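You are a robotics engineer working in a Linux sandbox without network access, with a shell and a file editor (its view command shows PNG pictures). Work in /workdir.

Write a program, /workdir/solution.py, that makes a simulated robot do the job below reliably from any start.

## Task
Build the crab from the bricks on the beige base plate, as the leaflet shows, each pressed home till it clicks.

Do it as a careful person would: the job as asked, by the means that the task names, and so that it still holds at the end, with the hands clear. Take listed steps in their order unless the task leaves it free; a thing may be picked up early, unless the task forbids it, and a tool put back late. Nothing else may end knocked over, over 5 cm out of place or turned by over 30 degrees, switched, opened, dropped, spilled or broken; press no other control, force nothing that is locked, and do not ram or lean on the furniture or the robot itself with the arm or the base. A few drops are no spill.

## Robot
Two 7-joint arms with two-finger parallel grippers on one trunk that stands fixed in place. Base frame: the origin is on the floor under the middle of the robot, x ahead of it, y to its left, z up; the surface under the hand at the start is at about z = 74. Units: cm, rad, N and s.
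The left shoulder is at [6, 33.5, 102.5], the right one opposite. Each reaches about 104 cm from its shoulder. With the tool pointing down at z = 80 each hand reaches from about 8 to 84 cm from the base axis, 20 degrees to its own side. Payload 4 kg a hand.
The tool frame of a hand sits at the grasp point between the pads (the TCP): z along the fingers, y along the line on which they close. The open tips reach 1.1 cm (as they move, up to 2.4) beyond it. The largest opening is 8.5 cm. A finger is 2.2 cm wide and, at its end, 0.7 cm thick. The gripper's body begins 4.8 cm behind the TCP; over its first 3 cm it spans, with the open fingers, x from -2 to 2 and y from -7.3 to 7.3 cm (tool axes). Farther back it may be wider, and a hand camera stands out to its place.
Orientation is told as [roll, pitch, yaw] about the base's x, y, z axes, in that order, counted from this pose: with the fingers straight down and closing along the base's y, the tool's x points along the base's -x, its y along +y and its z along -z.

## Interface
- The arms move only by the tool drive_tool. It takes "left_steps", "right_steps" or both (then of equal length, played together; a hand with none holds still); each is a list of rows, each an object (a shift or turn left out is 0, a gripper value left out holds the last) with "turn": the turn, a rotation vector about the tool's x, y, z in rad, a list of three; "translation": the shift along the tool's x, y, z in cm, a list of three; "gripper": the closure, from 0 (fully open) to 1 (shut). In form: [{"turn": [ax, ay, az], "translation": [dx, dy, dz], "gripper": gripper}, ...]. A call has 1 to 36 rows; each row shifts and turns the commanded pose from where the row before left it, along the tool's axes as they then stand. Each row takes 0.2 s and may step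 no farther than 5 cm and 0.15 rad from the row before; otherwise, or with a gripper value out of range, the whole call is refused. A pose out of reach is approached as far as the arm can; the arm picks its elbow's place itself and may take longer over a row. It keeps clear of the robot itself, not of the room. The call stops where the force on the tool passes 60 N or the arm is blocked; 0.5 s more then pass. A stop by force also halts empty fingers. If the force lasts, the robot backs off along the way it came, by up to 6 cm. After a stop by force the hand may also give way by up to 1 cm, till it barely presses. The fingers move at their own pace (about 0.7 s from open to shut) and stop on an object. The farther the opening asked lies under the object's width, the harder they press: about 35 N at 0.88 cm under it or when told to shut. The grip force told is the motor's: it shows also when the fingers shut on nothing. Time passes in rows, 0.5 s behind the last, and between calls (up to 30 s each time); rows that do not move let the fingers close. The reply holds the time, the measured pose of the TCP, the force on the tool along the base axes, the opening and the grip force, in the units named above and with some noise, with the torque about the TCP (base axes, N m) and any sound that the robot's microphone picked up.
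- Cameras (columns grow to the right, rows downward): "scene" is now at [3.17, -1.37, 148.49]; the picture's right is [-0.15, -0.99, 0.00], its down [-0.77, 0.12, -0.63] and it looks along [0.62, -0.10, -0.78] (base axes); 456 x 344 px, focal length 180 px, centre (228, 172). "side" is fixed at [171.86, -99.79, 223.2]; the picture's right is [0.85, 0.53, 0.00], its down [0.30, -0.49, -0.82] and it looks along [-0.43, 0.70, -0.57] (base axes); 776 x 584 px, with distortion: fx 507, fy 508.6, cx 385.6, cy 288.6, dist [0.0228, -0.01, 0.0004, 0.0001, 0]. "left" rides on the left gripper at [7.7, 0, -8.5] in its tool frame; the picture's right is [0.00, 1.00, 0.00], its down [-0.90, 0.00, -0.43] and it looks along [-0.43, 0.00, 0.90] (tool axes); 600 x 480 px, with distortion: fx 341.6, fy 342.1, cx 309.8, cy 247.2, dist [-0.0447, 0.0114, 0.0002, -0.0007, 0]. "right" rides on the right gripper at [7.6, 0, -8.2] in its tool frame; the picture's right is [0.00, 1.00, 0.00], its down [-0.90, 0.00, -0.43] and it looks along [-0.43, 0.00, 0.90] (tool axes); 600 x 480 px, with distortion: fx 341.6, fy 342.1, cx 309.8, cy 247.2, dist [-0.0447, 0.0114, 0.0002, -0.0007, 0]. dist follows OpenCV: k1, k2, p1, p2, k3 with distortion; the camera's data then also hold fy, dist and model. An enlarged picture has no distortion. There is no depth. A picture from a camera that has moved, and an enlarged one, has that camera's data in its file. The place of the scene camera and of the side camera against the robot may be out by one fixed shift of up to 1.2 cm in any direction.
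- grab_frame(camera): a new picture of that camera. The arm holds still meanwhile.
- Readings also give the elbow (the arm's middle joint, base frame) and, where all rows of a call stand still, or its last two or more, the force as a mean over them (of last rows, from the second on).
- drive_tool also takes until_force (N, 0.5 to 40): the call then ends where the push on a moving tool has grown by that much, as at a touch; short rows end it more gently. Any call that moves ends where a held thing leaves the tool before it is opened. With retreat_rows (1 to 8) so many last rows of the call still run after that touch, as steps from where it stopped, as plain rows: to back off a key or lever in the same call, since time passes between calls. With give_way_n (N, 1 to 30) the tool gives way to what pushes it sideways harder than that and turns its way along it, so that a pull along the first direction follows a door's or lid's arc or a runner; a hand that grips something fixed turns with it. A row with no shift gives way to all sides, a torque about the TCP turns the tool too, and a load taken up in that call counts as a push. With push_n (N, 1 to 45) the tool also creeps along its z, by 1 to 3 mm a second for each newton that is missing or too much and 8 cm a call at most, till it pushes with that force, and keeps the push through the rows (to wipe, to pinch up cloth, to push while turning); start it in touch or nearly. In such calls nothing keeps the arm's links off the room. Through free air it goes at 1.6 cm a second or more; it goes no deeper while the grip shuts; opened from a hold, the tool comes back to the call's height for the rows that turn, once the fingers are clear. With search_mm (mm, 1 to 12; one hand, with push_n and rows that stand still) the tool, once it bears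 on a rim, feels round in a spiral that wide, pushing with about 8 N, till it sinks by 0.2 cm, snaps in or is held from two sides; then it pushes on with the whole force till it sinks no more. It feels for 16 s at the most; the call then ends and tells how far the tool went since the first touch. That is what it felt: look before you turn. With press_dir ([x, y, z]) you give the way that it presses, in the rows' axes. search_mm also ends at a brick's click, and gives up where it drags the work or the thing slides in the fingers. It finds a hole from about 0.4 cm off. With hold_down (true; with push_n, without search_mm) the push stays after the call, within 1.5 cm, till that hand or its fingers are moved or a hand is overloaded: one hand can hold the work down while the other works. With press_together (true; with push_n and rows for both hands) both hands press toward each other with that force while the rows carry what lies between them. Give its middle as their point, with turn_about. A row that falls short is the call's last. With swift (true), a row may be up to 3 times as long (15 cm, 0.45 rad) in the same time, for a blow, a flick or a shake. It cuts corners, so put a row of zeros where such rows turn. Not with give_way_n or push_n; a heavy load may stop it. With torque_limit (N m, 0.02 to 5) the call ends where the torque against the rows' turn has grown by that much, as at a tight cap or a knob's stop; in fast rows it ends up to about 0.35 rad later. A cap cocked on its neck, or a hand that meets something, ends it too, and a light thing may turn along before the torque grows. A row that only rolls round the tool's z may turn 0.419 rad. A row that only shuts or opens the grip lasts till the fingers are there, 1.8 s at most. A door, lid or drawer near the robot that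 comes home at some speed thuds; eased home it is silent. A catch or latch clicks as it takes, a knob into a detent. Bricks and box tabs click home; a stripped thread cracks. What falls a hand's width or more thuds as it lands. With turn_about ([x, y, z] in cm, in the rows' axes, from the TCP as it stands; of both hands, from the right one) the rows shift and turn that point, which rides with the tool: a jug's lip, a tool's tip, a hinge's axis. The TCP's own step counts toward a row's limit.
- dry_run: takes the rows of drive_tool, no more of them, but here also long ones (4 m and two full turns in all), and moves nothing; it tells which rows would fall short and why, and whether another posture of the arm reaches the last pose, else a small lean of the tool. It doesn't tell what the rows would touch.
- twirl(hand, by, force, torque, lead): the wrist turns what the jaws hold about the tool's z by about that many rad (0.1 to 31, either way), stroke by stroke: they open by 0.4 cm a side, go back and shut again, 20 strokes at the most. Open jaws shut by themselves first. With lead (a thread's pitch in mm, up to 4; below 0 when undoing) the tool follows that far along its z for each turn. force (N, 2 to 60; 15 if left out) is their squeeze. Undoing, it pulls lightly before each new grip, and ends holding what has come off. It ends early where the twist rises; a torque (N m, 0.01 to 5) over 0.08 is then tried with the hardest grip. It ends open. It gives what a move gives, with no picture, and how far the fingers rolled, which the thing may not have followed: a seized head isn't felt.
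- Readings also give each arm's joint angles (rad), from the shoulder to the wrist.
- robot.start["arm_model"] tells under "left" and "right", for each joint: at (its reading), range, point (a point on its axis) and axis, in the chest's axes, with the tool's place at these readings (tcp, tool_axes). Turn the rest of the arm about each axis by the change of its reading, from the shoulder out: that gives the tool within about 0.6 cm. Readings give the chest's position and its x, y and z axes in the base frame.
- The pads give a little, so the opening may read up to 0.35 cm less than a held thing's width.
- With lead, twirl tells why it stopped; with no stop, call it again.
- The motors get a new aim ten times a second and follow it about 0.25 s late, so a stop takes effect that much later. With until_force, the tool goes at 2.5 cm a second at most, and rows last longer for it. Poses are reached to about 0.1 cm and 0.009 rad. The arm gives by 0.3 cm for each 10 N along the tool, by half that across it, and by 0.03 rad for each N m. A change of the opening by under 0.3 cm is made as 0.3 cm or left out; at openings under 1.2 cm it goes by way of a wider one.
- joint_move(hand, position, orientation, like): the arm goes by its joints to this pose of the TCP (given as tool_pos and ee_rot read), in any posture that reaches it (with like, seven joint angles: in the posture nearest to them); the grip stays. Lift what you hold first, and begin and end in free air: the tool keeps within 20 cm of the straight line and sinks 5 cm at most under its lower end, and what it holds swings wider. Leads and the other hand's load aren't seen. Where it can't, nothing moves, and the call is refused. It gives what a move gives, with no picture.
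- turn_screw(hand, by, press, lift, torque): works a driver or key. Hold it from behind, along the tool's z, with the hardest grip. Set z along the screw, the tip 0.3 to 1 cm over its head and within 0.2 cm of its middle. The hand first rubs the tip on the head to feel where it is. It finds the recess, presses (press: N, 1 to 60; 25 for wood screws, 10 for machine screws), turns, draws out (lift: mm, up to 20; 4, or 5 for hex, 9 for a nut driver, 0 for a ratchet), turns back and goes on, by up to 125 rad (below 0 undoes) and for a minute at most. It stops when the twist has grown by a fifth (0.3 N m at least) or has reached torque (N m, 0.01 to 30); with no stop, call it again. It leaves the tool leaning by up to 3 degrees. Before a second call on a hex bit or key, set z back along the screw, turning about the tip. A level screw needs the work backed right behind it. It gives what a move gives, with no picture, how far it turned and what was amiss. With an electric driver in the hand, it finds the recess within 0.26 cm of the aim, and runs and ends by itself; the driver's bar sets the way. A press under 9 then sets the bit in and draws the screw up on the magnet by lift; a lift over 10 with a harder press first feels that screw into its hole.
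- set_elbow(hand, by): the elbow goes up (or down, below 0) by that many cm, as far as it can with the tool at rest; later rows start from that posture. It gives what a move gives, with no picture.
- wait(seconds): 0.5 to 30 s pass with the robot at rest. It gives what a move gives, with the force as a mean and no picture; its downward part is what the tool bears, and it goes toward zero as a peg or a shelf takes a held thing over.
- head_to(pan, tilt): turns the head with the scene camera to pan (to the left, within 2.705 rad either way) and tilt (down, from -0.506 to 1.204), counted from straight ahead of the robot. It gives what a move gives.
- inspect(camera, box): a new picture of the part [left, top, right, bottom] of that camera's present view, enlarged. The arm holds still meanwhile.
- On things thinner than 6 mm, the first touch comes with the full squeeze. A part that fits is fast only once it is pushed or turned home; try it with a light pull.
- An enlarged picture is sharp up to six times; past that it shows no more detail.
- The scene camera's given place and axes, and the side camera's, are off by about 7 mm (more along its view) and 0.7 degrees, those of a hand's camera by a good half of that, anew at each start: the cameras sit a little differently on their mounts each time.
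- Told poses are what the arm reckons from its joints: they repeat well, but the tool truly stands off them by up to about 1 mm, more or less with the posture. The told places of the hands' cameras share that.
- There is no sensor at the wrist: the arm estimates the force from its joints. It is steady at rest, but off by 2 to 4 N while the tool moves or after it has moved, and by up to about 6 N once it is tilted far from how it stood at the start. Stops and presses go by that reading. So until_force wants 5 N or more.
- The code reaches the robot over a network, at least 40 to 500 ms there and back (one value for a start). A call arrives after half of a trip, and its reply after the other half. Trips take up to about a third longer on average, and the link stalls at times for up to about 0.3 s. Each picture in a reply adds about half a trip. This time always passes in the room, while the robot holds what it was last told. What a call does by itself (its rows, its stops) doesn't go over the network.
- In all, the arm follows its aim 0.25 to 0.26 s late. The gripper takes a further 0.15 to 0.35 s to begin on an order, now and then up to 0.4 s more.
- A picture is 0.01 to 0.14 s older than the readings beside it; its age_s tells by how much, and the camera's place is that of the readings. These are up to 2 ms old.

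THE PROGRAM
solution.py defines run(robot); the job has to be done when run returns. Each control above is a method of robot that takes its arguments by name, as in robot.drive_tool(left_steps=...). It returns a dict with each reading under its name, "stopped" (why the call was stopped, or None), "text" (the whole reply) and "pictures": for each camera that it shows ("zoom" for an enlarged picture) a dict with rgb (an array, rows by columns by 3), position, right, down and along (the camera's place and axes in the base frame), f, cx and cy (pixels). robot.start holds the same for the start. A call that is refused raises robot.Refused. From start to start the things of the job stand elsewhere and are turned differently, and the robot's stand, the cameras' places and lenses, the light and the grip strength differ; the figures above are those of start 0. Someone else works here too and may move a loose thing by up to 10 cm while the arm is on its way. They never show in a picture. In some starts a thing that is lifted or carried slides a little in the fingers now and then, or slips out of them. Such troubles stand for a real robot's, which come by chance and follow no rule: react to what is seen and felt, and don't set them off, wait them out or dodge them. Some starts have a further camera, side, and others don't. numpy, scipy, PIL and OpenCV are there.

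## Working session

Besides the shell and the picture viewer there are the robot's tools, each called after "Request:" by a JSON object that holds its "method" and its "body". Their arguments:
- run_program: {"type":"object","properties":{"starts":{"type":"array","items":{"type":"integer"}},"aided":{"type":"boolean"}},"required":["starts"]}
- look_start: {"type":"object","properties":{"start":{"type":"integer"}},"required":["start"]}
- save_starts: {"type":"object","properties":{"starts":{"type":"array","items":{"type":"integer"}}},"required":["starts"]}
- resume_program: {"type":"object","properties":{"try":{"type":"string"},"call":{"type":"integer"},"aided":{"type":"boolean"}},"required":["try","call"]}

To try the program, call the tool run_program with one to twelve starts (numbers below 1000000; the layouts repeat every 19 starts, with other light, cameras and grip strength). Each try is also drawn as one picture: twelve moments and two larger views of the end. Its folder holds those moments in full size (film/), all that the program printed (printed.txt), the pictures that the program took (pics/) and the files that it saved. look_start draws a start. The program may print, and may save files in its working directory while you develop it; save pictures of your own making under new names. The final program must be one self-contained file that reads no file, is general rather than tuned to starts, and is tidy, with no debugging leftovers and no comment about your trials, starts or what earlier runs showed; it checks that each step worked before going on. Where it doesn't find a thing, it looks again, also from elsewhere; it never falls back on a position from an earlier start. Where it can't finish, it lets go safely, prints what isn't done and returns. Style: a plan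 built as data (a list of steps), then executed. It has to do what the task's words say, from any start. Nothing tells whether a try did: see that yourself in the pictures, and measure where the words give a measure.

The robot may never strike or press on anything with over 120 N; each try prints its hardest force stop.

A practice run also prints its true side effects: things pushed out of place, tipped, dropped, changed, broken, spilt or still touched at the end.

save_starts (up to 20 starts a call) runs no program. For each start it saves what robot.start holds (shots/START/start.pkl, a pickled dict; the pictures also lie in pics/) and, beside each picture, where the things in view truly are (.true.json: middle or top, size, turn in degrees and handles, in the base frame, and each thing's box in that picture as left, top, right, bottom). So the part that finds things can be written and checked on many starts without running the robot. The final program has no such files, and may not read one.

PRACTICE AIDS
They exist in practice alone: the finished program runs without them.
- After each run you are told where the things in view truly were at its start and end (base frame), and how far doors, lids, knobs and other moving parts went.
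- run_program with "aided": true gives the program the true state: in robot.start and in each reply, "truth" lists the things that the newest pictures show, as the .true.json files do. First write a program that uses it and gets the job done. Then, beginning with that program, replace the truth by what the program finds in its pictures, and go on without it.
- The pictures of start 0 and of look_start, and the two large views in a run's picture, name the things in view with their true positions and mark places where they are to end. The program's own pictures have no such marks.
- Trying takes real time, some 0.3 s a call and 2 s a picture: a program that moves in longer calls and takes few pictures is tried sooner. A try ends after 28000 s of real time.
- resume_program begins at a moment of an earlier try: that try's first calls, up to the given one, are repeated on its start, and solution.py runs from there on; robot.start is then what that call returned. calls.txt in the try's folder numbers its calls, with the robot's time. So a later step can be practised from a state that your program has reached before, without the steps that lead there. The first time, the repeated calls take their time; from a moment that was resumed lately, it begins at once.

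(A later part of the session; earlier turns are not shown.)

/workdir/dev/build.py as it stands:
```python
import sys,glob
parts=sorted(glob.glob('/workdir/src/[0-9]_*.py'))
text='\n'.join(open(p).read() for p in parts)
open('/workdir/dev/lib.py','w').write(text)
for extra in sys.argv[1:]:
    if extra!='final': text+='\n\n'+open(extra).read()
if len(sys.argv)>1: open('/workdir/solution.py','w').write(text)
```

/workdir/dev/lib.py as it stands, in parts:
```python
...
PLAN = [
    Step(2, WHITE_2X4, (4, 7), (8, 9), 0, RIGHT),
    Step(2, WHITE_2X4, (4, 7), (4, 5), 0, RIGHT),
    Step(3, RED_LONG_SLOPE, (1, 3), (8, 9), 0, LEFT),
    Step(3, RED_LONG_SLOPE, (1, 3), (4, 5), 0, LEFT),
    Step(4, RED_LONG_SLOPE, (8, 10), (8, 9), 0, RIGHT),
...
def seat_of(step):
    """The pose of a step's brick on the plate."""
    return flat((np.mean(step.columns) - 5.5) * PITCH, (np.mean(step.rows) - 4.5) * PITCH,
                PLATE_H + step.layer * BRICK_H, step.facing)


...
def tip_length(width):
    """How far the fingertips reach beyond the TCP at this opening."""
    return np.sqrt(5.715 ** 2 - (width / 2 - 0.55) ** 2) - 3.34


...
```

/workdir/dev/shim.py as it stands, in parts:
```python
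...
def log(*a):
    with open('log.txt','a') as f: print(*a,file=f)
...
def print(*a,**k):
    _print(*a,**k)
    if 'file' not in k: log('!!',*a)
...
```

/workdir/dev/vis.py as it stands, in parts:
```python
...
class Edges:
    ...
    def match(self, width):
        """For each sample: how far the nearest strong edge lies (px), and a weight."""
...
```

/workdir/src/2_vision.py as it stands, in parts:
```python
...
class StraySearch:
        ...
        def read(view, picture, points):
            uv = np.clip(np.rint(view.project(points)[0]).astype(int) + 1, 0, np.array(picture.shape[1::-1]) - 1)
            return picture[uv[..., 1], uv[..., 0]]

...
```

```bash
cd /workdir && dev/S 366 425 runs/041_start306 | cut -c1-200; grep -n "pop" runs/041_*/log.txt | cut -c1-220
```

```text
.366 737 r 4 [71.96 -32.03 79.26] [-.003 -.003 -1.475] F [.1 1.4 -1.0] w 4.43 .2
.367 739 r 6 [71.95 -32.03 76.98] [-.002 -.005 -1.475] F [.0 -.7 .9] w 4.43 .2
.368 741 r 1 [72.01 -32.05 77.01] [-.002 .002 -1.473] F [-.8 .7 -.8] w 3.15 42.6
> shift_grip_to_studs #368 1063s
.369 744 r 4 [71.97 -32.0 79.33] [.0 .002 -1.473] F [.4 .2 -1.8] w 2.92 .0
.370 746 r 6 [72.06 -32.1 78.12] [-.002 .002 -1.473] F [.0 .9 .8] w 2.96 .3 touch
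.371 748 r 1 [72.11 -32.1 78.24] [.0 .002 -1.473] F [1.3 1.3 1.8] w 2.52 42.9
> lower_to_seat step8[11] #371 1068s
.372 750 r 10 [65.45 -10.24 84.32] [.0 -.002 -.533] F [-1.8 1.6 .0] w 2.52 42.7
 fit red 2x6 (65.37 -10.20 80.12 y-30.3 t.2) d [-.025 .01 .041 -.001 -.002 .005] o.64 e163
 fit red 2x6 (65.36 -10.20 80.12 y-30.3 t.2) d [-.028 .011 .048 -.002 -.002 .005] o.65 e164
 fit red 2x6 (64.82 -9.97 80.78 y-30.2 t2.3) d [-.503 .359 .702 .022 .037 .007] o.50 e37
 fit red 2x6 (64.90 -9.82 80.79 y-30.9 t2.4) d [-.562 .274 .709 .022 .038 -.005] o.52 e47
 fit beige base plate (61.08 -11.44 74.04 y-120.4 t.0) d [.014 -.024 .034 -0. -0. 0. ] o.68 e1264
 fit beige base plate (61.08 -11.44 74.04 y-120.4 t.0) d [0. -0. 0. -0. -0. -0.] o.68 e1266
.374 753 r 6 [65.78 -10.18 81.82] [.0 -.002 -.534] F [-.8 .6 .1] w 2.52 42.6
> touch_down step8[11] #374 1075s
 fit red 2x6 (65.69 -10.10 77.60 y-30.3 t.2) d [.001 -.001 .001 0. 0. 0. ] o.69 e173
 fit red 2x6 (65.69 -10.10 77.60 y-30.3 t.2) d [.001 0. .002 -0. 0. .001] o.69 e174
 fit beige base plate (61.08 -11.42 74.05 y-120.4 t.0) d [.006 .025 .015 -0. -0. -0. ] o.68 e1126
.376 755 r 5 [65.55 -10.38 81.14] [.0 .003 -.534] F [.4 .5 -.5] w 2.52 43.3 touch
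< touch_down (65.58 -10.34 80.81 y149.3 t.2)
> find_studs step8[11] (65.58 -10.34 80.81 y149.3 t.2) #376 1080s
.377 761 r 24 [65.61 -10.5 81.15] [-.004 -.002 -.532] F [2.1 .0 4.0] w 2.52 42.9
 fit red 2x6 (65.51 -10.44 76.91 y-30.3 t.3) d [.004 -0. -.004 0. 0. 0. ] o.68 e170
 fit red 2x6 (65.52 -10.44 76.90 y-30.2 t.4) d [.011 -.004 -.014 -0. -.001 0. ] o.68 e171
 fit beige base plate (61.13 -11.58 74.04 y-120.2 t.0) d [.043 -.162 -.015 -0. .001 .005] o.68 e1092
< find_studs True
.379 762 r 3 [65.61 -10.5 81.15] [-.004 -.003 -.532] F [1.9 -.3 8.0] w 2.52 43.0
.380 763 r 1 [65.59 -10.47 81.17] [-.007 -.011 -.532] F [-.3 .2 2.6] w 2.52 43.3
> stand_back step8[11] #380 1104s
.381 765 r 3 [65.56 -10.44 83.61] [-.007 -.011 -.532] F [1.1 1.0 -.8] w 3.44 .1 heard: pop
.382 766 r 4 [65.62 -10.41 86.06] [-.007 -.011 -.532] F [.3 .0 .5] w 6.05 .0
 fit beige base plate (60.95 -11.86 74.05 y-120.7 t.0) d [.07 -.027 .046 -0. -0. .011] o.66 e1413
 fit beige base plate (60.95 -11.86 74.05 y-120.7 t.0) d [-0. 0. 0. 0. 0. 0.] o.66 e1410
 fit red 2x6 (65.39 -10.76 76.86 y-30.7 t1.0) d [.056 -.019 .253 -.006 -.016 -0. ] o.73 e203
< stand_back [.057 .012 .253 .003 -.016 -0. ]
> press step8[11] [0. 0. 2.34] 54 #383 1109s
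.384 769 r 3 [65.29 -10.67 82.58] [.002 -.007 -.532] F [.8 -.3 -.3] w .0 31.1
.385 771 r 6 [65.38 -10.78 81.56] [-.002 .0 -.532] F [.4 1.7 .0] w .0 31.5 touch
.386 772 r 4 [65.35 -10.76 81.55] [-.003 -.003 -.534] F [1.7 1.4 8.5] w .0 33.1
.387 774 r 4 [65.35 -10.79 81.52] [.002 .0 -.536] F [3.0 .0 16.3] w .0 33.0
.388 775 r 4 [65.35 -10.81 81.48] [-.003 .0 -.538] F [4.8 -.9 23.6] w .0 32.9
.389 776 r 4 [65.39 -10.84 81.25] [-.002 .0 -.539] F [5.2 -.3 29.1] w .0 32.5
.390 778 r 4 [65.37 -10.83 81.22] [.002 .003 -.54] F [3.4 -1.6 39.5] w .0 32.8
.391 780 r 4 [65.4 -10.82 81.22] [.003 -.002 -.541] F [.0 -.1 1.6] w .0 30.9 the arm was blocked; the com heard: click stops so far: 1
.392 780 r 1 [65.41 -10.81 81.22] [.004 -.002 -.532] F [-.7 -.5 4.1] w .0 30.6 stops so far: 1
> stand_back step8[11] #392 1141s
.393 782 r 2 [65.36 -10.75 83.58] [.0 .002 -.531] F [-1.4 1.6 -2.3] w .0 31.2 stops so far: 1
.394 783 r 4 [65.41 -10.77 86.09] [-.001 .005 -.532] F [-.8 1.6 -.1] w 6.09 .2 stops so far: 1
 fit beige base plate (60.92 -11.86 74.03 y-120.7 t.1) d [-.032 -.003 .025 .001 -.001 -0. ] o.68 e1555
 fit beige base plate (60.92 -11.86 74.03 y-120.7 t.1) d [0. 0. 0. 0. -0. 0.] o.68 e1555
 fit red 2x6 (65.35 -10.74 76.52 y-30.7 t1.5) d [.058 .004 -.076 .016 -.018 0. ] o.67 e188
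< stand_back [.048 .033 -.076 .023 -.007 0. ]
> press step8[11] [3.18 0. 2.34] 54 #395 1144s
.396 786 r 4 [68.0 -12.32 82.48] [-.001 .005 -.532] F [.8 1.7 -.7] w .0 33.8 stops so far: 1
.397 788 r 6 [68.05 -12.43 81.21] [.004 -.004 -.541] F [-.8 -.7 2.8] w .0 33.5 stops so far: 1
.398 789 r 4 [68.05 -12.42 81.21] [.002 -.004 -.541] F [.5 -.5 11.0] w .0 33.2 stops so far: 1
.399 791 r 4 [68.05 -12.43 81.2] [.007 -.005 -.543] F [2.4 -.1 18.5] w .0 33.1 stops so far: 1
.400 792 r 4 [68.05 -12.44 81.2] [.009 -.003 -.545] F [2.7 1.1 27.6] w .0 32.7 stops so far: 1
.401 794 r 4 [68.05 -12.44 81.2] [.011 -.002 -.543] F [4.3 1.5 35.2] w .0 32.5 stops so far: 1
.402 795 r 4 [68.1 -12.44 81.2] [.003 -.003 -.545] F [-.9 .0 .5] w .0 33.2 the arm was blocked; the com stops so far: 2
.403 796 r 1 [68.1 -12.44 81.21] [.003 -.005 -.545] F [-1.0 -.1 2.4] w .0 34.0 stops so far: 2
> stand_back step8[11] #403 1173s
.404 797 r 2 [68.04 -12.43 83.56] [.003 -.005 -.545] F [.5 .4 -1.8] w .0 33.2 stops so far: 2
.405 799 r 4 [68.09 -12.46 86.02] [.005 -.007 -.543] F [-1.2 1.4 .6] w 6.01 .3 stops so far: 2
 fit beige base plate (60.91 -11.90 74.03 y-120.7 t.1) d [-.007 -.036 .027 .001 -.001 0. ] o.72 e1266
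 fit beige base plate (60.91 -11.90 74.03 y-120.7 t.1) d [-0. 0. 0. 0. 0. -0.] o.72 e1266
 fit red 2x6 (65.32 -10.75 76.58 y-30.7 t1.3) d [.028 .029 -.019 .017 -.012 0. ] o.71 e188
< stand_back [.009 .039 -.019 .021 -.002 0. ]
> press step8[11] [-3.18 0. 2.34] 54 #406 1177s
.407 801 r 4 [62.51 -9.22 82.49] [.002 -.003 -.536] F [.8 .4 -.6] w .0 32.7 stops so far: 2
.408 804 r 6 [62.62 -9.07 81.23] [.0 -.002 -.538] F [-.7 1.0 1.0] w .0 32.8 touch stops so far: 2
.409 805 r 4 [62.6 -9.09 81.22] [.007 .002 -.536] F [-.4 1.5 9.4] w .0 32.9 stops so far: 2
.410 806 r 4 [62.6 -9.08 81.21] [.0 -.002 -.537] F [2.7 1.5 18.2] w .0 32.5 stops so far: 2
.411 808 r 4 [62.59 -9.08 81.21] [.0 -.002 -.539] F [2.6 1.5 27.1] w .0 33.2 stops so far: 2
.412 809 r 4 [62.58 -9.08 81.21] [.005 -.005 -.54] F [2.0 1.0 36.4] w .0 33.0 stops so far: 2
.413 810 r 4 [62.59 -9.06 81.2] [-.003 -.005 -.537] F [3.8 1.9 44.5] w .0 32.7 stops so far: 2
.414 812 r 4 [62.66 -9.09 81.22] [.002 -.005 -.539] F [.6 .0 .8] w .0 32.6 the arm was blocked; the com stops so far: 3
.415 813 r 1 [62.66 -9.08 81.22] [.002 -.007 -.538] F [.3 -.2 2.5] w .0 33.2 stops so far: 3
> stand_back step8[11] #415 1210s
.416 814 r 2 [62.64 -9.04 83.57] [.0 -.005 -.537] F [.0 .7 -1.5] w .0 33.2 stops so far: 3
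.417 816 r 4 [62.56 -9.02 86.04] [.002 .0 -.537] F [-1.3 1.0 -.8] w 6.09 .1 stops so far: 3
 fit beige base plate (61.01 -11.82 74.05 y-120.8 t.1) d [.1 .073 .04 .001 -.001 -.002] o.69 e1519
 fit beige base plate (61.01 -11.82 74.05 y-120.8 t.1) d [-0. -0. -0. 0. -0. 0.] o.69 e1518
 fit red 2x6 (65.48 -10.74 76.51 y-30.8 t1.2) d [.084 -.022 -.104 .011 -.015 .001] o.67 e200
< stand_back [.084 .025 -.104 .018 -.007 .001]
> press step8[11] [0. 0. 2.34] 54 #418 1214s
.419 819 r 4 [65.35 -10.73 82.51] [.002 .002 -.537] F [1.5 .7 -.8] w .0 34.1 stops so far: 3
.420 821 r 6 [65.43 -10.67 81.22] [.002 .0 -.537] F [-1.6 .5 -.4] w .0 33.8 touch stops so far: 3
.421 822 r 4 [65.4 -10.67 81.22] [.002 -.004 -.539] F [2.0 1.0 7.6] w .0 34.3 stops so far: 3
.422 824 r 4 [65.4 -10.68 81.21] [.005 -.002 -.541] F [3.8 2.6 16.1] w .0 34.1 stops so far: 3
.423 825 r 4 [65.4 -10.67 81.21] [.004 -.003 -.541] F [4.0 .8 25.1] w .0 34.3 stops so far: 3
.424 826 r 4 [65.4 -10.68 81.2] [.005 -.002 -.541] F [4.2 .1 34.0] w .0 34.4 stops so far: 3
.425 828 r 4 [65.4 -10.68 81.2] [.002 -.002 -.536] F [4.2 .8 40.9] w .0 34.0 stops so far: 3
runs/041_start121/log.txt:1342:    .761 1505 r 7 [58.29, -9.6, 84.61] [-0.002, 0.002, -1.208] F [-2.4, -0.1, 0.7] w 0.0 11.9  heard: pop
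runs/041_start306/log.txt:213:    .131 318 r 7 [61.91, -11.82, 77.22] [0.005, 0.003, -2.152] F [-0.6, 0.8, 1.3] w 4.16 0.1 the force on the tool change heard: pop
runs/041_start306/log.txt:311:    .181 413 r 4 [62.84, -19.78, 77.92] [-0.002, 0.011, -2.229] F [-0.8, 3.9, 14.7] w 3.15 42.3  heard: pop, click
runs/041_start306/log.txt:691:    .381 765 r 3 [65.56, -10.44, 83.61] [-0.007, -0.011, -0.532] F [1.1, 1.0, -0.8] w 3.44 0.1  heard: pop
runs/041_start310/log.txt:1270:    .704 1646 r 2 [55.41, -5.38, 83.23] [-0.002, -0.068, -3.079] F [-0.9, -1.4, 2.2] w 1.56 22.5  heard: pop
```

```bash
cd /workdir && grep -n "heard\|^> lower_to_seat\|EDGE\|TRUE\|!!" runs/041_start306/log.txt | sed 's/ \+/ /g' | cut -c1-170 | head -80; dev/S 172 190 runs/041_start306
```

```text
84:> lower_to_seat step2[0] #66 415s
107: .76 221 r 4 [67.25, -15.24, 77.55] [0.002, 0.005, -2.169] F [2.2, 1.8, 26.5] w 3.15 42.8 heard: click
136:> lower_to_seat step2[1] #95 475s
159: .105 274 r 4 [61.99, -11.45, 77.64] [0.005, 0.005, -2.168] F [1.1, 3.2, 26.6] w 3.15 42.7 heard: click
176:> lower_to_seat step3[2] #114 514s
198: .123 308 r 4 [70.11, -11.15, 77.65] [0.002, 0.001, -2.164] F [3.4, 0.1, 15.2] w 3.15 42.7 heard: click
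207:!! EDGE from (61.96 -11.88 74.00 y-123.4 t0.1)
213: .131 318 r 7 [61.91, -11.82, 77.22] [0.005, 0.003, -2.152] F [-0.6, 0.8, 1.3] w 4.16 0.1 the force on the tool change heard: pop
219:!! EDGE at (58.05 -11.89 74.02 y-126.2 t0.1)
239:> lower_to_seat step3[3] #148 584s
260: .156 363 r 4 [64.09, -8.03, 77.88] [0.002, -0.007, -2.239] F [-1.3, -0.3, 11.4] w 3.15 42.9 heard: click
271:!! EDGE then (60.94 -12.05 74.00 y-127.9 t0.1)
290:> lower_to_seat step4[4] #173 637s
311: .181 413 r 4 [62.84, -19.78, 77.92] [-0.002, 0.011, -2.229] F [-0.8, 3.9, 14.7] w 3.15 42.3 heard: pop, click
312: .182 415 r 4 [62.8, -19.78, 77.61] [0.002, 0.007, -2.229] F [2.1, 1.0, 20.4] w 3.15 42.7 heard: click
341:> lower_to_seat step4[5] #201 699s
363: .210 468 r 4 [57.88, -15.68, 77.71] [0.0, 0.0, -2.222] F [4.4, 2.7, 21.2] w 3.15 42.4 heard: click
380:> lower_to_seat step5[6] #219 735s
403: .229 498 r 4 [60.0, -5.08, 77.62] [0.004, 0.012, 2.486] F [5.0, 2.5, 26.7] w 3.15 42.8 heard: click
424:!! trying again, as the orange 2x4 brick slipped out of the fingers
443:> lower_to_seat step5[7] #253 824s
465: .262 569 r 4 [54.17, -12.82, 77.59] [0.002, 0.006, 2.485] F [3.0, 1.9, 22.0] w 3.15 42.5 heard: click
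482:> lower_to_seat step6[8] #271 863s
504: .280 599 r 4 [58.84, -4.37, 79.59] [0.002, 0.002, 2.499] F [4.3, 1.9, 16.7] w 3.15 43.1 heard: click
527:!! EDGE from (60.89 -11.87 74.06 y-126.2 t0.2)
539:!! EDGE at (58.21 -11.89 74.01 y-126.0 t0.1)
571:> lower_to_seat step6[9] #324 967s
592: .332 686 r 4 [53.42, -12.52, 79.53] [-0.003, 0.003, 2.599] F [3.6, 3.3, 10.9] w 3.15 43.4 heard: click
614:!! EDGE then (61.16 -11.55 74.03 y-120.3 t0.3)
623:> lower_to_seat step7[10] #349 1019s
646: .359 728 r 4 [63.91, -13.04, 79.47] [-0.003, 0.004, -0.539] F [4.0, 2.6, 24.6] w 3.15 42.5 heard: click
667:> lower_to_seat step8[11] #371 1068s
691: .381 765 r 3 [65.56, -10.44, 83.61] [-0.007, -0.011, -0.532] F [1.1, 1.0, -0.8] w 3.44 0.1 heard: pop
705: .391 780 r 4 [65.4, -10.82, 81.22] [0.003, -0.002, -0.541] F [0.0, -0.1, 1.6] w 0.0 30.9 the arm was blocked; the com heard: click stops so far: 1
798:!! trying again, as the red 2x6 brick did not go home
815:!! trying again, as the fingers met something beside the red 2x6 brick
833:!! trying again, as the fingers met something beside the red 2x6 brick
850:!! trying again, as the fingers met something beside the red 2x6 brick
867:!! trying again, as the fingers met something beside the red 2x6 brick
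884:!! trying again, as the fingers met something beside the red 2x6 brick
901:!! trying again, as the fingers met something beside the red 2x6 brick
918:!! trying again, as the fingers met something beside the red 2x6 brick
935:!! trying again, as the fingers met something beside the red 2x6 brick
952:!! trying again, as the fingers met something beside the red 2x6 brick
969:!! trying again, as the fingers met something beside the red 2x6 brick
987:!! trying again, as the fingers met something beside the red 2x6 brick
988:!! giving up, as the same step failed 12 times
989: TRUE beige base plate [61.1, -11.8, 74.5] -121.0 0 [74.0, 75.1]
990: TRUE white two-by-four brick [66.6, -15.1, 75.8] 59.0 0 [74.6, 77.0]
991: TRUE white two-by-four brick [61.1, -11.8, 75.8] -121.0 0 [74.6, 77.0]
992: TRUE red two-by-three sloped brick [64.0, -7.0, 75.8] 59.0 1 [74.6, 77.0]
993: TRUE red two-by-three sloped brick [58.2, -16.6, 75.8] -121.0 0 [74.6, 77.0]
994: TRUE red two-by-three sloped brick [63.7, -19.9, 75.8] -121.0 0 [74.6, 77.0]
995: TRUE red two-by-three sloped brick [69.5, -10.3, 75.8] 59.0 0 [74.6, 77.0]
996: TRUE orange two-by-four brick [54.6, -13.4, 75.8] -31.0 0 [74.6, 77.0]
997: TRUE orange two-by-four brick [59.5, -5.2, 75.8] -31.0 0 [74.6, 77.0]
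998: TRUE orange two-by-two sloped brick [58.2, -4.3, 77.7] 149.0 0 [76.6, 78.9]
999: TRUE orange two-by-two sloped brick [53.2, -12.6, 77.7] 149.0 0 [76.6, 78.9]
1000: TRUE red two-by-six brick [65.5, -10.7, 77.7] -31.0 0 [76.6, 78.9]
1001: TRUE red two-by-six brick [63.9, -13.4, 77.7] -31.0 0 [76.6, 78.9]
1002: TRUE red two-by-six brick [64.7, 9.4, 75.2] -82.0 0 [74.0, 76.3]
1003: TRUE red two-by-four brick [91.0, 17.8, 75.2] 86.0 0 [74.0, 76.3]
1004: TRUE red two-by-four sloped brick [64.7, 25.1, 75.2] 6.0 0 [74.0, 76.3]
1006:!! not done: the red 2x6 brick of step 8
1007:!! not done: the red 2x6 brick of step 8
1008:!! not done: the red 2x4 brick of step 9
1009:!! not done: the red 2x4 sloped brick of step 10
1010:!! not done: the red 2x4 sloped brick of step 10
1011:!! not done: the white 2x2 brick of step 11
1012:!! not done: the white 2x2 brick of step 11
1013:!! not done: the black round brick of step 12
1014:!! not done: the black round brick of step 12
1015:!! not done: 1 of the bricks in place did not click home
.172 395 r 6 [70.51 -22.6 76.95] [.005 .0 1.579] F [.1 1.2 -1.4] w 4.47 .1
.173 397 r 1 [70.51 -22.61 76.95] [.005 .0 1.579] F [.0 1.3 -1.3] w 3.15 42.9
> lower_to_seat step4[4] #173 637s
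.174 402 r 21 [62.76 -19.97 81.15] [.002 .0 -2.238] F [-1.4 1.7 .4] w 3.15 42.9
 fit red 2x3 sloped (62.38 -20.52 78.16 y-128.2 t.4) d [-.025 -.036 .02 -.004 .004 .001] o.68 e44
 fit red 2x3 sloped (62.37 -20.53 78.15 y-128.1 t.5) d [-.033 -.045 .015 -.007 .006 .002] o.69 e45
 fit red 2x3 sloped (62.40 -20.45 78.28 y-128.1 t.4) d [.11 -.044 .145 .003 -.002 .002] o.60 e18
 fit red 2x3 sloped (62.37 -20.53 78.16 y-128.1 t.5) d [-.14 .042 .019 -.006 .006 .002] o.69 e45
 fit beige base plate (60.84 -12.03 74.00 y-127.9 t.1) d [.013 .015 -.002 0. -.001 .001] o.76 e1059
 fit beige base plate (60.84 -12.03 74.00 y-127.9 t.1) d [0. 0. -0. -0. -0. -0.] o.76 e1061
.176 404 r 6 [62.65 -20.12 78.6] [.004 .008 -2.229] F [-.3 .7 .7] w 3.15 42.9
> touch_down step4[4] #176 646s
 fit red 2x3 sloped (62.31 -20.64 75.62 y-127.7 t.5) d [0. -.004 .003 -0. 0. 0. ] o.59 e29
 fit red 2x3 sloped (62.31 -20.65 75.62 y-127.6 t.4) d [-.006 -.013 .003 -.004 .004 .001] o.61 e31
 fit beige base plate (60.83 -12.05 74.00 y-127.9 t.1) d [-.005 -.018 -0. 0. -0. 0. ] o.77 e808
.178 406 r 5 [62.81 -19.88 77.95] [.005 .008 -2.231] F [-.9 1.0 1.0] w 3.15 42.3 touch
< touch_down (62.80 -19.92 77.57 y52.1 t.5)
> find_studs step4[4] (62.80 -19.92 77.57 y52.1 t.5) #178 649s
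.179 412 r 24 [62.85 -19.77 77.94] [.0 .007 -2.229] F [-.6 3.1 5.4] w 3.15 42.8
 fit red 2x3 sloped (62.46 -20.28 74.96 y-127.7 t.2) d [.007 .006 0. -.001 .001 0. ] o.59 e26
 fit red 2x3 sloped (62.47 -20.27 74.99 y-127.7 t.2) d [.015 .012 .029 -.005 .004 .001] o.62 e28
 fit beige base plate (60.80 -11.91 74.03 y-127.4 t.1) d [-.031 .141 .029 -0. -.001 .008] o.76 e772
< find_studs True
.181 413 r 4 [62.84 -19.78 77.92] [-.002 .011 -2.229] F [-.8 3.9 14.7] w 3.15 42.3 heard: pop click
.182 415 r 4 [62.8 -19.78 77.61] [.002 .007 -2.229] F [2.1 1.0 20.4] w 3.15 42.7 heard: click
.183 416 r 1 [62.79 -19.79 77.61] [-.001 .007 -2.229] F [.0 .3 3.7] w 3.15 42.9
> stand_back step4[4] #183 665s
.184 417 r 3 [62.89 -19.83 80.01] [.0 .009 -2.229] F [-.2 .8 -.5] w 4.03 .0
.185 419 r 4 [62.82 -19.79 82.5] [-.001 .009 -2.229] F [.9 .4 -.7] w 6.05 .2
 fit beige base plate (60.85 -11.94 74.00 y-127.4 t.1) d [-.202 -.032 -.001 -0. -.002 0. ] o.72 e1248
 fit beige base plate (60.85 -11.94 74.00 y-127.4 t.1) d [-0. -0. -0. -0. 0. -0.] o.71 e1246
 fit red 2x3 sloped (62.53 -20.27 74.70 y-127.4 t.6) d [.003 .006 .051 -.006 .009 -.001] o.67 e51
< stand_back [-.006 -.001 .051 -.004 -.011 -.001]
== state 186 built 5
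> take step4[5] #186 669s
> pick left red 2x3 sloped(78.20 21.71 74.01 y-104.5 t.1) grip(78.22 22.31 76.99 y-104.5 t3.5)w3.16 #186 669s
.187 421 r 7 [50.02 -36.07 93.98] [-.005 .0 -2.515] F [1.8 .8 -1.6] w 6.05 .0
.188 424 l 9 [77.62 22.61 85.87] [-.059 .002 1.325] F [.6 -1.5 -1.3] w 5.44 .1
 saw #189 4 of 16
.190 427 l 4 [77.83 22.54 79.24] [-.059 .002 1.323] F [.3 -1.4 .0] w 4.43 .1
```

```bash
cd /workdir && dev/S 690 730 runs/041_start310; echo; dev/S 752 775 runs/041_start121; ls runs/041_start306 | head -40
```

```text
.690 1612 r 4 [55.54 -4.78 84.86] [.003 -.054 -3.058] F [-.8 -2.9 -1.4] w 1.56 23.0
 fit black round (55.32 -4.80 82.09 y4.8 t.3) d [-.005 -.002 .006 0. -.002 0. ] o.77 e28
 fit black round (55.31 -4.80 82.06 y4.8 t.3) d [-.017 .003 -.025 .001 -.012 0. ] o.80 e29
 fit black round (55.41 -4.74 82.10 y4.8 t2.0) d [.093 -.076 .012 .004 -.042 0. ] o.55 e11
 fit black round (55.33 -4.81 82.08 y4.8 t.2) d [-.014 .135 -.007 .001 -.01 0. ] o.79 e29
 fit beige base plate (56.56 -7.11 74.06 y-84.9 t.2) d [.019 .017 -.009 .003 -0. 0. ] o.75 e1263
 fit beige base plate (56.56 -7.11 74.06 y-84.9 t.2) d [0. 0. 0. 0. -0. 0.] o.75 e1262
.692 1615 r 2 [55.58 -4.72 84.27] [-.003 -.051 -3.049] F [.9 -3.3 -.6] w 1.56 23.1
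> touch_down step12[18] #692 2184s
 fit black round (55.35 -4.71 81.53 y5.3 t.4) d [.002 -0. -0. 0. -0. -0. ] o.68 e22
 fit black round (55.41 -4.71 81.58 y5.3 t.7) d [.058 0. .043 .001 -.012 -0. ] o.73 e24
 fit beige base plate (56.56 -7.12 74.08 y-84.9 t.1) d [-.004 -.011 .024 -0. -0. -0. ] o.74 e1193
.694 1618 r 5 [55.62 -4.64 83.69] [-.003 -.051 -3.049] F [.6 -1.5 .2] w 1.56 22.5 touch
< touch_down (55.60 -4.71 83.25 y5.1 t2.9)
> find_studs step12[18] (55.60 -4.71 83.25 y5.1 t2.9) #694 2189s
.695 1623 r 24 [55.45 -4.7 83.57] [-.005 -.051 -3.048] F [.5 -.7 4.0] w 1.56 22.9
 fit black round (55.23 -4.69 80.84 y5.3 t.5) d [-.045 -.012 .022 0. -.001 -0. ] o.52 e4
 fit black round (55.29 -4.67 80.99 y5.3 t1.0) d [.012 .005 .173 .001 -.016 -0. ] o.74 e26
 fit beige base plate (56.74 -6.97 74.07 y-85.0 t.2) d [.186 .151 -.01 .001 -0. -.002] o.75 e1181
.697 1631 r 30 [55.72 -4.7 83.33] [.002 -.07 -3.055] F [.3 -3.0 1.4] w 1.56 23.0
 fit black round (55.49 -4.68 80.75 y5.0 t.2) d [-.003 .005 .001 -0. -0. 0. ] o.77 e27
 fit black round (55.48 -4.68 80.74 y5.0 t.3) d [-.01 .006 -.003 -.001 .002 0. ] o.76 e27
 fit beige base plate (56.35 -7.03 74.06 y-86.3 t.2) d [-.396 -.059 -.008 -0. 0. -.023] o.76 e1198
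.699 1638 r 30 [55.42 -5.4 83.29] [.0 -.067 -3.081] F [.3 -.5 .0] w 1.56 23.1
 fit black round (55.22 -5.37 80.71 y3.5 t.2) d [0. .001 -.001 -0. 0. 0. ] o.77 e26
 fit black round (55.19 -5.37 80.69 y3.5 t.3) d [-.021 .001 -.027 -0. -.004 -0. ] o.77 e26
 fit beige base plate (56.03 -7.55 74.05 y-87.5 t.3) d [-.319 -.518 -.009 -0. -.003 -.021] o.46 e250
 fit beige base plate (56.03 -7.74 74.07 y-87.5 t.2) d [.18 .036 .003 .003 -.001 -.001] o.75 e1170
 fit beige base plate (56.03 -7.74 74.07 y-87.5 t.2) d [0. 0. 0. 0. -0. 0.] o.75 e1171
< find_studs True
.701 1642 r 4 [55.4 -5.41 83.22] [-.009 -.066 -3.08] F [2.0 -.5 8.4] w 1.56 22.9
.702 1643 r 4 [55.42 -5.39 83.2] [-.007 -.072 -3.075] F [.4 -1.5 19.5] w 1.56 23.0
.703 1645 r 4 [55.44 -5.37 83.18] [-.004 -.073 -3.077] F [.3 -1.6 26.8] w 1.56 22.6 heard: click
.704 1646 r 2 [55.41 -5.38 83.23] [-.002 -.068 -3.079] F [-.9 -1.4 2.2] w 1.56 22.5 heard: pop
> stand_back step12[18] #704 2277s
.705 1648 r 3 [55.34 -5.56 85.55] [-.002 -.068 -3.079] F [.9 -1.6 .0] w 2.48 .1
.706 1650 r 4 [55.38 -5.52 88.06] [-.002 -.068 -3.079] F [-.6 -1.0 1.4] w 5.97 .0
 fit beige base plate (56.03 -7.67 74.06 y-87.5 t.2) d [-.001 .073 -.001 .003 -.001 0. ] o.76 e1541
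 fit beige base plate (56.03 -7.67 74.06 y-87.5 t.2) d [-0. 0. -0. 0. 0. 0.] o.76 e1540
 fit black round (55.11 -5.32 80.50 y2.5 t.7) d [-.008 .008 .03 .007 -.007 -0. ] o.84 e53
< stand_back [-.007 .008 .03 .006 -.008 0. ]
> press step12[18] [0. 0. 2.34] 54 #707 2286s
.708 1653 r 3 [55.03 -5.42 86.44] [-.006 .002 -3.093] F [.2 -1.8 -.8] w .0 17.3
.709 1655 r 6 [55.2 -5.35 85.11] [-.005 .002 -3.101] F [-.3 -.2 1.9] w .0 16.7 touch heard: click
.710 1657 r 4 [55.15 -5.37 85.08] [.004 .002 -3.103] F [.2 -1.4 7.7] w .0 12.6
.711 1659 r 4 [55.16 -5.38 85.06] [-.005 .002 -3.103] F [2.1 .0 14.4] w .0 13.4
.712 1660 r 4 [55.17 -5.39 85.07] [-.005 .004 -3.103] F [-.3 -1.6 30.4] w .0 13.6
.713 1662 r 4 [55.16 -5.39 85.07] [-.009 .009 -3.103] F [-.9 -1.1 40.6] w .0 13.0
.714 1664 r 4 [55.17 -5.39 85.06] [-.009 .007 -3.103] F [2.0 -1.1 48.2] w .0 13.2
.715 1665 r 3 [55.18 -5.37 85.06] [.0 .002 -3.103] F [2.8 -.8 51.0] w .0 12.8
.716 1667 r 3 [55.19 -5.36 85.12] [.0 .004 -3.103] F [-.8 -.4 2.0] w .0 13.4
> stand_back step12[18] #716 2331s
.717 1668 r 2 [55.16 -5.34 87.52] [.0 .004 -3.103] F [-.5 -1.7 -.1] w .0 16.9
.718 1670 r 4 [55.19 -5.33 90.04] [-.002 .007 -3.103] F [1.0 -1.9 .2] w 6.04 .1
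 fit beige base plate (56.12 -7.56 74.05 y-87.5 t.1) d [.095 -.145 -.012 .002 -.001 -0. ] o.75 e1544
 fit beige base plate (56.12 -7.57 74.05 y-87.6 t.2) d [0. -0. .001 0. 0. -0. ] o.76 e1555
 fit black round (55.23 -5.23 80.49 y2.4 t.2) d [.019 -.007 .036 -.004 .004 0. ] o.86 e53
< stand_back [.018 -.008 .036 -.004 .004 -0. ]
!! EDGE from (56.12 -7.57 74.05 y-87.6 t.2)
> drag_plate (53.98 -7.57 74.05 y-87.6 t.2) #719 2338s
> look_at_work #719 2338s
.720 1673 r 2 [53.07 -7.5 88.18] [.004 .004 -3.141] F [-1.1 -1.4 .0] w 8.52 .0
 saw #721 1 of 1 plate (56.12 -7.57 74.07 y-87.6 t.2)
.722 1680 r 24 [55.2 -5.24 86.55] [.004 -.002 .042] F [-.2 -.5 .3] w .0 12.0
.723 1682 r 8 [55.23 -5.17 85.12] [.001 -.002 .04] F [.2 -.9 .2] w .0 12.7 touch
.724 1684 r 5 [53.41 -5.09 85.12] [.005 -.014 .039] F [3.5 -.4 11.7] w .0 12.8
.725 1685 r 2 [53.0 -5.21 87.45] [.002 -.003 .039] F [1.1 -1.3 -.8] w .0 11.8
> look_at_work #725 2356s
.726 1687 r 3 [59.17 -7.7 88.06] [-.002 .009 -.024] F [1.1 -1.7 -1.6] w 8.52 .0
 saw #727 1 of 1 plate (54.37 -7.48 74.04 y-87.1 t.2)
!! EDGE at (54.37 -7.48 74.04 y-87.1 t.2)
== state 727 built 19
> drag_plate (57.37 -7.48 74.04 y-87.1 t.2) #727 2359s
> look_at_work #727 2359s
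.728 1690 r 2 [57.42 -7.43 88.05] [-.005 .0 .023] F [1.4 -.9 -1.3] w 8.52 .2
 saw #729 1 of 1 plate (54.36 -7.45 74.05 y-87.1 t.2)
.730 1694 r 3 [53.43 -5.22 86.32] [.0 -.001 .056] F [-1.4 -2.3 -.3] w .0 17.1

.752 1493 r 7 [55.81 -9.58 85.11] [-.002 .003 -1.215] F [-2.3 -.2 1.4] w .0 11.4 touch
.753 1494 r 3 [55.05 -9.56 85.11] [.012 .002 -1.213] F [2.0 .7 8.2] w .0 11.0
.754 1495 r 2 [54.79 -9.66 87.56] [.0 .004 -1.215] F [-1.9 .5 -.1] w .0 16.3
> look_at_work #754 2022s
.755 1496 r 3 [58.33 -14.49 88.04] [-.007 -.002 -1.269] F [-1.2 -.5 -.6] w 8.51 .0
 saw #756 1 of 1 plate (56.88 -11.55 74.09 y-69.3 t.1)
!! EDGE at (56.88 -11.55 74.09 y-69.3 t.1)
== state 756 built 19
> drag_plate (59.88 -11.55 74.09 y-69.3 t.1) #756 2024s
> look_at_work #756 2024s
.757 1498 r 2 [57.95 -14.34 88.05] [-.007 -.002 -1.211] F [-.6 -.5 -1.2] w 8.51 .0
 saw #758 1 of 1 plate (56.87 -11.54 74.09 y-69.3 t.2)
.759 1502 r 3 [55.28 -9.58 86.34] [.0 .0 -1.208] F [-1.9 -1.6 .4] w .0 11.7
.760 1503 r 7 [55.31 -9.6 85.11] [.0 .0 -1.208] F [-1.1 -.3 2.3] w .0 11.3 touch
.761 1505 r 7 [58.29 -9.6 84.61] [-.002 .002 -1.208] F [-2.4 -.1 .7] w .0 11.9 heard: pop
.762 1506 r 2 [58.26 -9.56 87.68] [-.002 .002 -1.208] F [-1.1 1.0 .1] w .0 12.3
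> look_at_work #762 2039s
.763 1508 r 3 [57.88 -14.41 88.07] [.0 .004 -1.23] F [-1.0 .6 -1.7] w 8.48 .0
 saw #764 1 of 1 plate (58.07 -11.46 74.08 y-69.6 t.1)
> take step12[19] #764 2041s
> pick left black round(55.04 31.27 74.10 y.0 t.0) grip(55.04 31.27 77.17 y-60.0 t.0)w1.52 #764 2042s
.765 1511 r 7 [49.93 -36.0 94.01] [.002 -.002 -1.635] F [-.9 .8 -.6] w 8.48 .2
.766 1512 l 4 [55.12 31.21 86.12] [.0 .0 2.1] F [2.8 -.6 -1.6] w 3.87 .1
 saw #767 1 of 1
.768 1514 l 4 [55.22 31.32 79.5] [-.001 .002 2.094] F [2.0 -1.0 -.2] w 2.88 .1
.769 1516 l 6 [55.19 31.23 77.16] [.0 .002 2.094] F [2.3 -1.4 -.7] w 2.88 .0
.770 1517 l 1 [55.19 31.23 77.18] [.0 .002 2.094] F [2.1 -1.5 -.5] w 1.57 20.8
> put_down step=step12[19] #770 2049s
.771 1520 l 10 [58.55 3.98 80.22] [-.005 .005 1.574] F [3.0 .5 .0] w 1.57 20.6
.772 1523 l 12 [58.5 3.91 77.16] [.003 .0 1.566] F [1.0 -.5 .7] w 1.57 20.3 touch
.773 1525 l 4 [58.51 4.0 80.19] [.003 .0 1.566] F [1.5 -.4 -2.3] w 2.85 .0
> pick right black round(58.49 3.94 74.10 y89.7 t.0) grip(58.49 3.94 77.17 y29.7 t.0)w1.52 #773 2057s
.774 1528 l 10 [49.9 36.12 94.09] [.002 .002 2.135] F [2.2 -.9 -.6] w 2.85 .0
.775 1531 r 11 [58.31 4.03 86.01] [.005 -.002 -2.618] F [-2.0 1.4 -.1] w 3.84 .1
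calls.txt
film.png
log.txt
printed.txt
solution.py
state_109.pkl
state_135.pkl
state_160.pkl
state_186.pkl
state_214.pkl
state_233.pkl
state_241.pkl
state_247.pkl
state_266.pkl
state_301.pkl
state_344.pkl
state_363.pkl
state_42.pkl
state_454.pkl
state_466.pkl
state_479.pkl
state_491.pkl
state_503.pkl
state_515.pkl
state_527.pkl
state_539.pkl
state_551.pkl
state_563.pkl
state_575.pkl
state_80.pkl
views.txt
```

```bash
cd /workdir && cat > dev/t_press.py <<'E'
import re,glob,sys,collections
import numpy as np
rows=collections.defaultdict(list); fin=collections.defaultdict(list)
for f in sorted(sum((glob.glob('runs/%s_*/log.txt'%n) for n in sys.argv[1:]),[])):
    L=open(f).read().split('\n'); i=0; last={}
    for i,l in enumerate(L):
        m=re.match(r'> press step(\d+)\[(\d+)\] \[(.*?)\] (\d+)',l)
        if m:
            P=[];F=[];heard=''
            for k in L[i+1:]:
                if not k.startswith('    .'): break
                v=re.findall(r'\[(.*?)\]',k); P.append(eval(v[0])); F.append(eval(v[2])); heard+=' '.join(re.findall('heard: ([a-z, ]+)',k))[:10]
            if len(P)<3: continue
            P=np.array(P);F=np.array(F)
            rows[int(m.group(1))].append((f[5:17],m.group(2),m.group(3).split()[0],int(m.group(4)),F[:,2].max(),np.linalg.norm(P[2:,:2]-P[1,:2],axis=1).max().round(2),(P[1,2]-P[2:,2].min()).round(2),heard))
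        m=re.match(r'> stand_back step(\d+)\[(\d+)\]',l)
        if m: cur=(int(m.group(1)),int(m.group(2)))
        m=re.match(r'< stand_back \[(.*?)\]',l)
        if m: last[cur]=[float(x) for x in m.group(1).split()]
    for (n,k),o in last.items(): fin[n].append(o)
for n in sorted(fin):
    o=np.array(fin[n]); o=o[np.isfinite(o[:,0])]
    print('step',n,len(o),'xy max %.2f'%np.linalg.norm(o[:,:2],axis=1).max(),'z',np.percentile(o[:,2],[0,10,50,90,100]).round(2),'tilt',np.percentile(np.linalg.norm(o[:,3:5],axis=1),[50,90,100]).round(3))
for n in sorted(rows):
    r=rows[n]; print('step',n,len(r),'presses; slid:',[x for x in r if x[5]>0.35 or x[6]>0.55])
E
python dev/t_press.py 036 037 038 041; dev/S 154 160 runs/041_start306
```

```text
step 2 48 xy max 0.02 z [-0.02 -0.01  0.01  0.03  0.07] tilt [0.004 0.006 0.01 ]
step 3 48 xy max 0.07 z [-0.03  0.    0.03  0.07  0.24] tilt [0.011 0.016 0.023]
step 4 48 xy max 0.04 z [-0.05 -0.02  0.03  0.06  0.08] tilt [0.01  0.013 0.015]
step 5 48 xy max 0.05 z [-0.05 -0.03  0.    0.03  0.04] tilt [0.003 0.006 0.009]
step 6 48 xy max 0.06 z [-0.03 -0.01  0.03  0.06  0.07] tilt [0.015 0.019 0.024]
step 7 24 xy max 0.05 z [-0.08 -0.07 -0.04 -0.03 -0.02] tilt [0.004 0.008 0.014]
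step 8 47 xy max 0.09 z [-0.13 -0.11 -0.1  -0.07 -0.06] tilt [0.013 0.018 0.02 ]
step 9 23 xy max 0.04 z [-0.04 -0.03 -0.01  0.02  0.02] tilt [0.003 0.008 0.01 ]
step 10 46 xy max 0.08 z [-0.1  -0.08 -0.05 -0.03 -0.01] tilt [0.009 0.025 0.041]
step 11 46 xy max 0.08 z [-0.02  0.    0.04  0.12  0.23] tilt [0.005 0.009 0.017]
step 12 46 xy max 0.09 z [-0.19 -0.14 -0.03  0.09  0.14] tilt [0.009 0.015 0.018]
step 2 1 presses; slid: []
step 6 36 presses; slid: []
step 8 28 presses; slid: []
step 9 6 presses; slid: []
step 10 18 presses; slid: []
step 11 22 presses; slid: []
step 12 34 presses; slid: []
.154 362 r 24 [64.09 -8.04 77.89] [-.002 -.003 -2.237] F [-1.5 .6 4.2] w 3.15 43.0
 fit red 2x3 sloped (64.42 -7.67 74.94 y51.8 t.2) d [.002 .003 .002 0. -0. 0. ] o.63 e43
 fit red 2x3 sloped (64.44 -7.64 74.96 y51.9 t1.0) d [.02 .028 .029 .011 -.007 .002] o.64 e45
 fit beige base plate (61.01 -12.06 74.02 y-127.9 t.2) d [.053 -.163 .019 0. 0. .007] o.77 e573
< find_studs True
.156 363 r 4 [64.09 -8.03 77.88] [.002 -.007 -2.239] F [-1.3 -.3 11.4] w 3.15 42.9 heard: click
.157 364 r 1 [64.03 -8.0 77.87] [-.004 -.008 -2.239] F [-2.1 1.2 2.6] w 3.15 42.9
> stand_back step3[3] #157 607s
.158 366 r 3 [64.06 -8.04 80.34] [-.004 -.008 -2.239] F [-2.2 1.2 -1.8] w 4.03 .1
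.159 367 r 4 [64.09 -8.07 82.85] [-.004 -.008 -2.239] F [.2 1.0 .8] w 6.05 .1
 fit beige base plate (60.94 -12.05 74.00 y-127.9 t.1) d [-.067 .009 -.001 -0. -.002 -0. ] o.60 e1201
 fit beige base plate (60.94 -12.05 74.00 y-127.9 t.1) d [0. -0. -0. -0. -0. 0.] o.59 e1200
 fit red 2x3 sloped (64.36 -7.65 74.89 y52.0 t.4) d [-.023 -.017 .239 .007 .001 -.001] o.66 e60
< stand_back [-.028 .007 .239 .005 -.005 -.001]
> shows_built step3[3] [-.028 .007 .239 .005 -.005 -.001] #160 611s
< shows_built True
!! EDGE then (60.94 -12.05 74.00 y-127.9 t.1)
== state 160 built 4
> take step4[4] #160 611s
> pick right red 2x3 sloped(79.87 -28.97 73.99 y85.0 t.0) grip(79.63 -29.58 76.96 y85.0 t4.6)w3.16 #160 611s
```

```bash
cd /workdir && cat dev/_recheck.py; cat dev/ed.py; cat > dev/t_felt.py <<'E'
import re,glob,sys,collections
import numpy as np
sys.path.insert(0,'dev')
from lib import *
rows=collections.defaultdict(list)
for f in sorted(sum((glob.glob('runs/%s_*/log.txt'%n) for n in sys.argv[1:]),[])):
    L=open(f).read().split('\n'); wz=74
    for i,l in enumerate(L):
        m=re.match(r'  fit beige base plate \(\S+ \S+ (\S+)',l)
        if m: wz=float(m.group(1))
        m=re.match(r'> press step(\d+)\[(\d+)\] \[(.*?)\] (\d+)',l)
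        if m:
            P=[]
            for k in L[i+1:]:
                if not k.startswith('    .'): break
                P.append(eval(re.findall(r'\[(.*?)\]',k)[0]))
            pl=[float(x) for x in m.group(3).split()]
            z=wz+seat_of(PLAN[int(m.group(2))])[2,3]+pl[2]+tip_length(0)
            rows[int(m.group(1)),pl[0]].append(P[-1][2]-z)
for k in sorted(rows): print(k,len(rows[k]),np.percentile(rows[k],[0,10,50,90,100]).round(2))
E
python dev/build.py >/dev/null; python dev/t_felt.py 036 037 038 041
```

```text
# ---- practice hook: after the build, press the top bricks again; a click means that one had come loose
def HOOK(job):
    Job.carry_out(job,PLAN)
    log('!! LOOSE',job.loose_bricks())
    for step in reversed(PLAN):
        if is_topmost(step,PLAN):
            before=job.builder.clicks
            job.persist(job.press_again,step)
            if job.builder.clicks!=before: log('!! RECHECK',PLAN.index(step),job.builder.clicks-before)
    job.look_at_work()
def sub(f,a,b):
    f=[p for p in __import__('glob').glob('/workdir/src/*') if '/%s_'%f in p][0] if len(f)==1 else f
    s=open(f).read(); assert s.count(a)==1,(f,a,s.count(a)); open(f,'w').write(s.replace(a,b))
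(2, 0.0) 1 [-0.03 -0.03 -0.03 -0.03 -0.03]
(6, 0.92) 36 [-0.09 -0.03  0.01  2.85  2.89]
(8, -3.18) 2 [-0.06 -0.06 -0.06 -0.06 -0.06]
(8, 0.0) 24 [-0.08 -0.06 -0.01  0.04  0.05]
(8, 3.18) 2 [-0.07 -0.07 -0.07 -0.07 -0.07]
(9, 0.0) 6 [2.72 2.73 2.8  2.85 2.85]
(10, 0.92) 18 [-0.08 -0.03  2.77  2.84  2.98]
(11, 0.0) 22 [-0.09 -0.07 -0.02  0.01  0.03]
(12, 0.0) 34 [-0.1  -0.05  0.    2.83  2.87]
```

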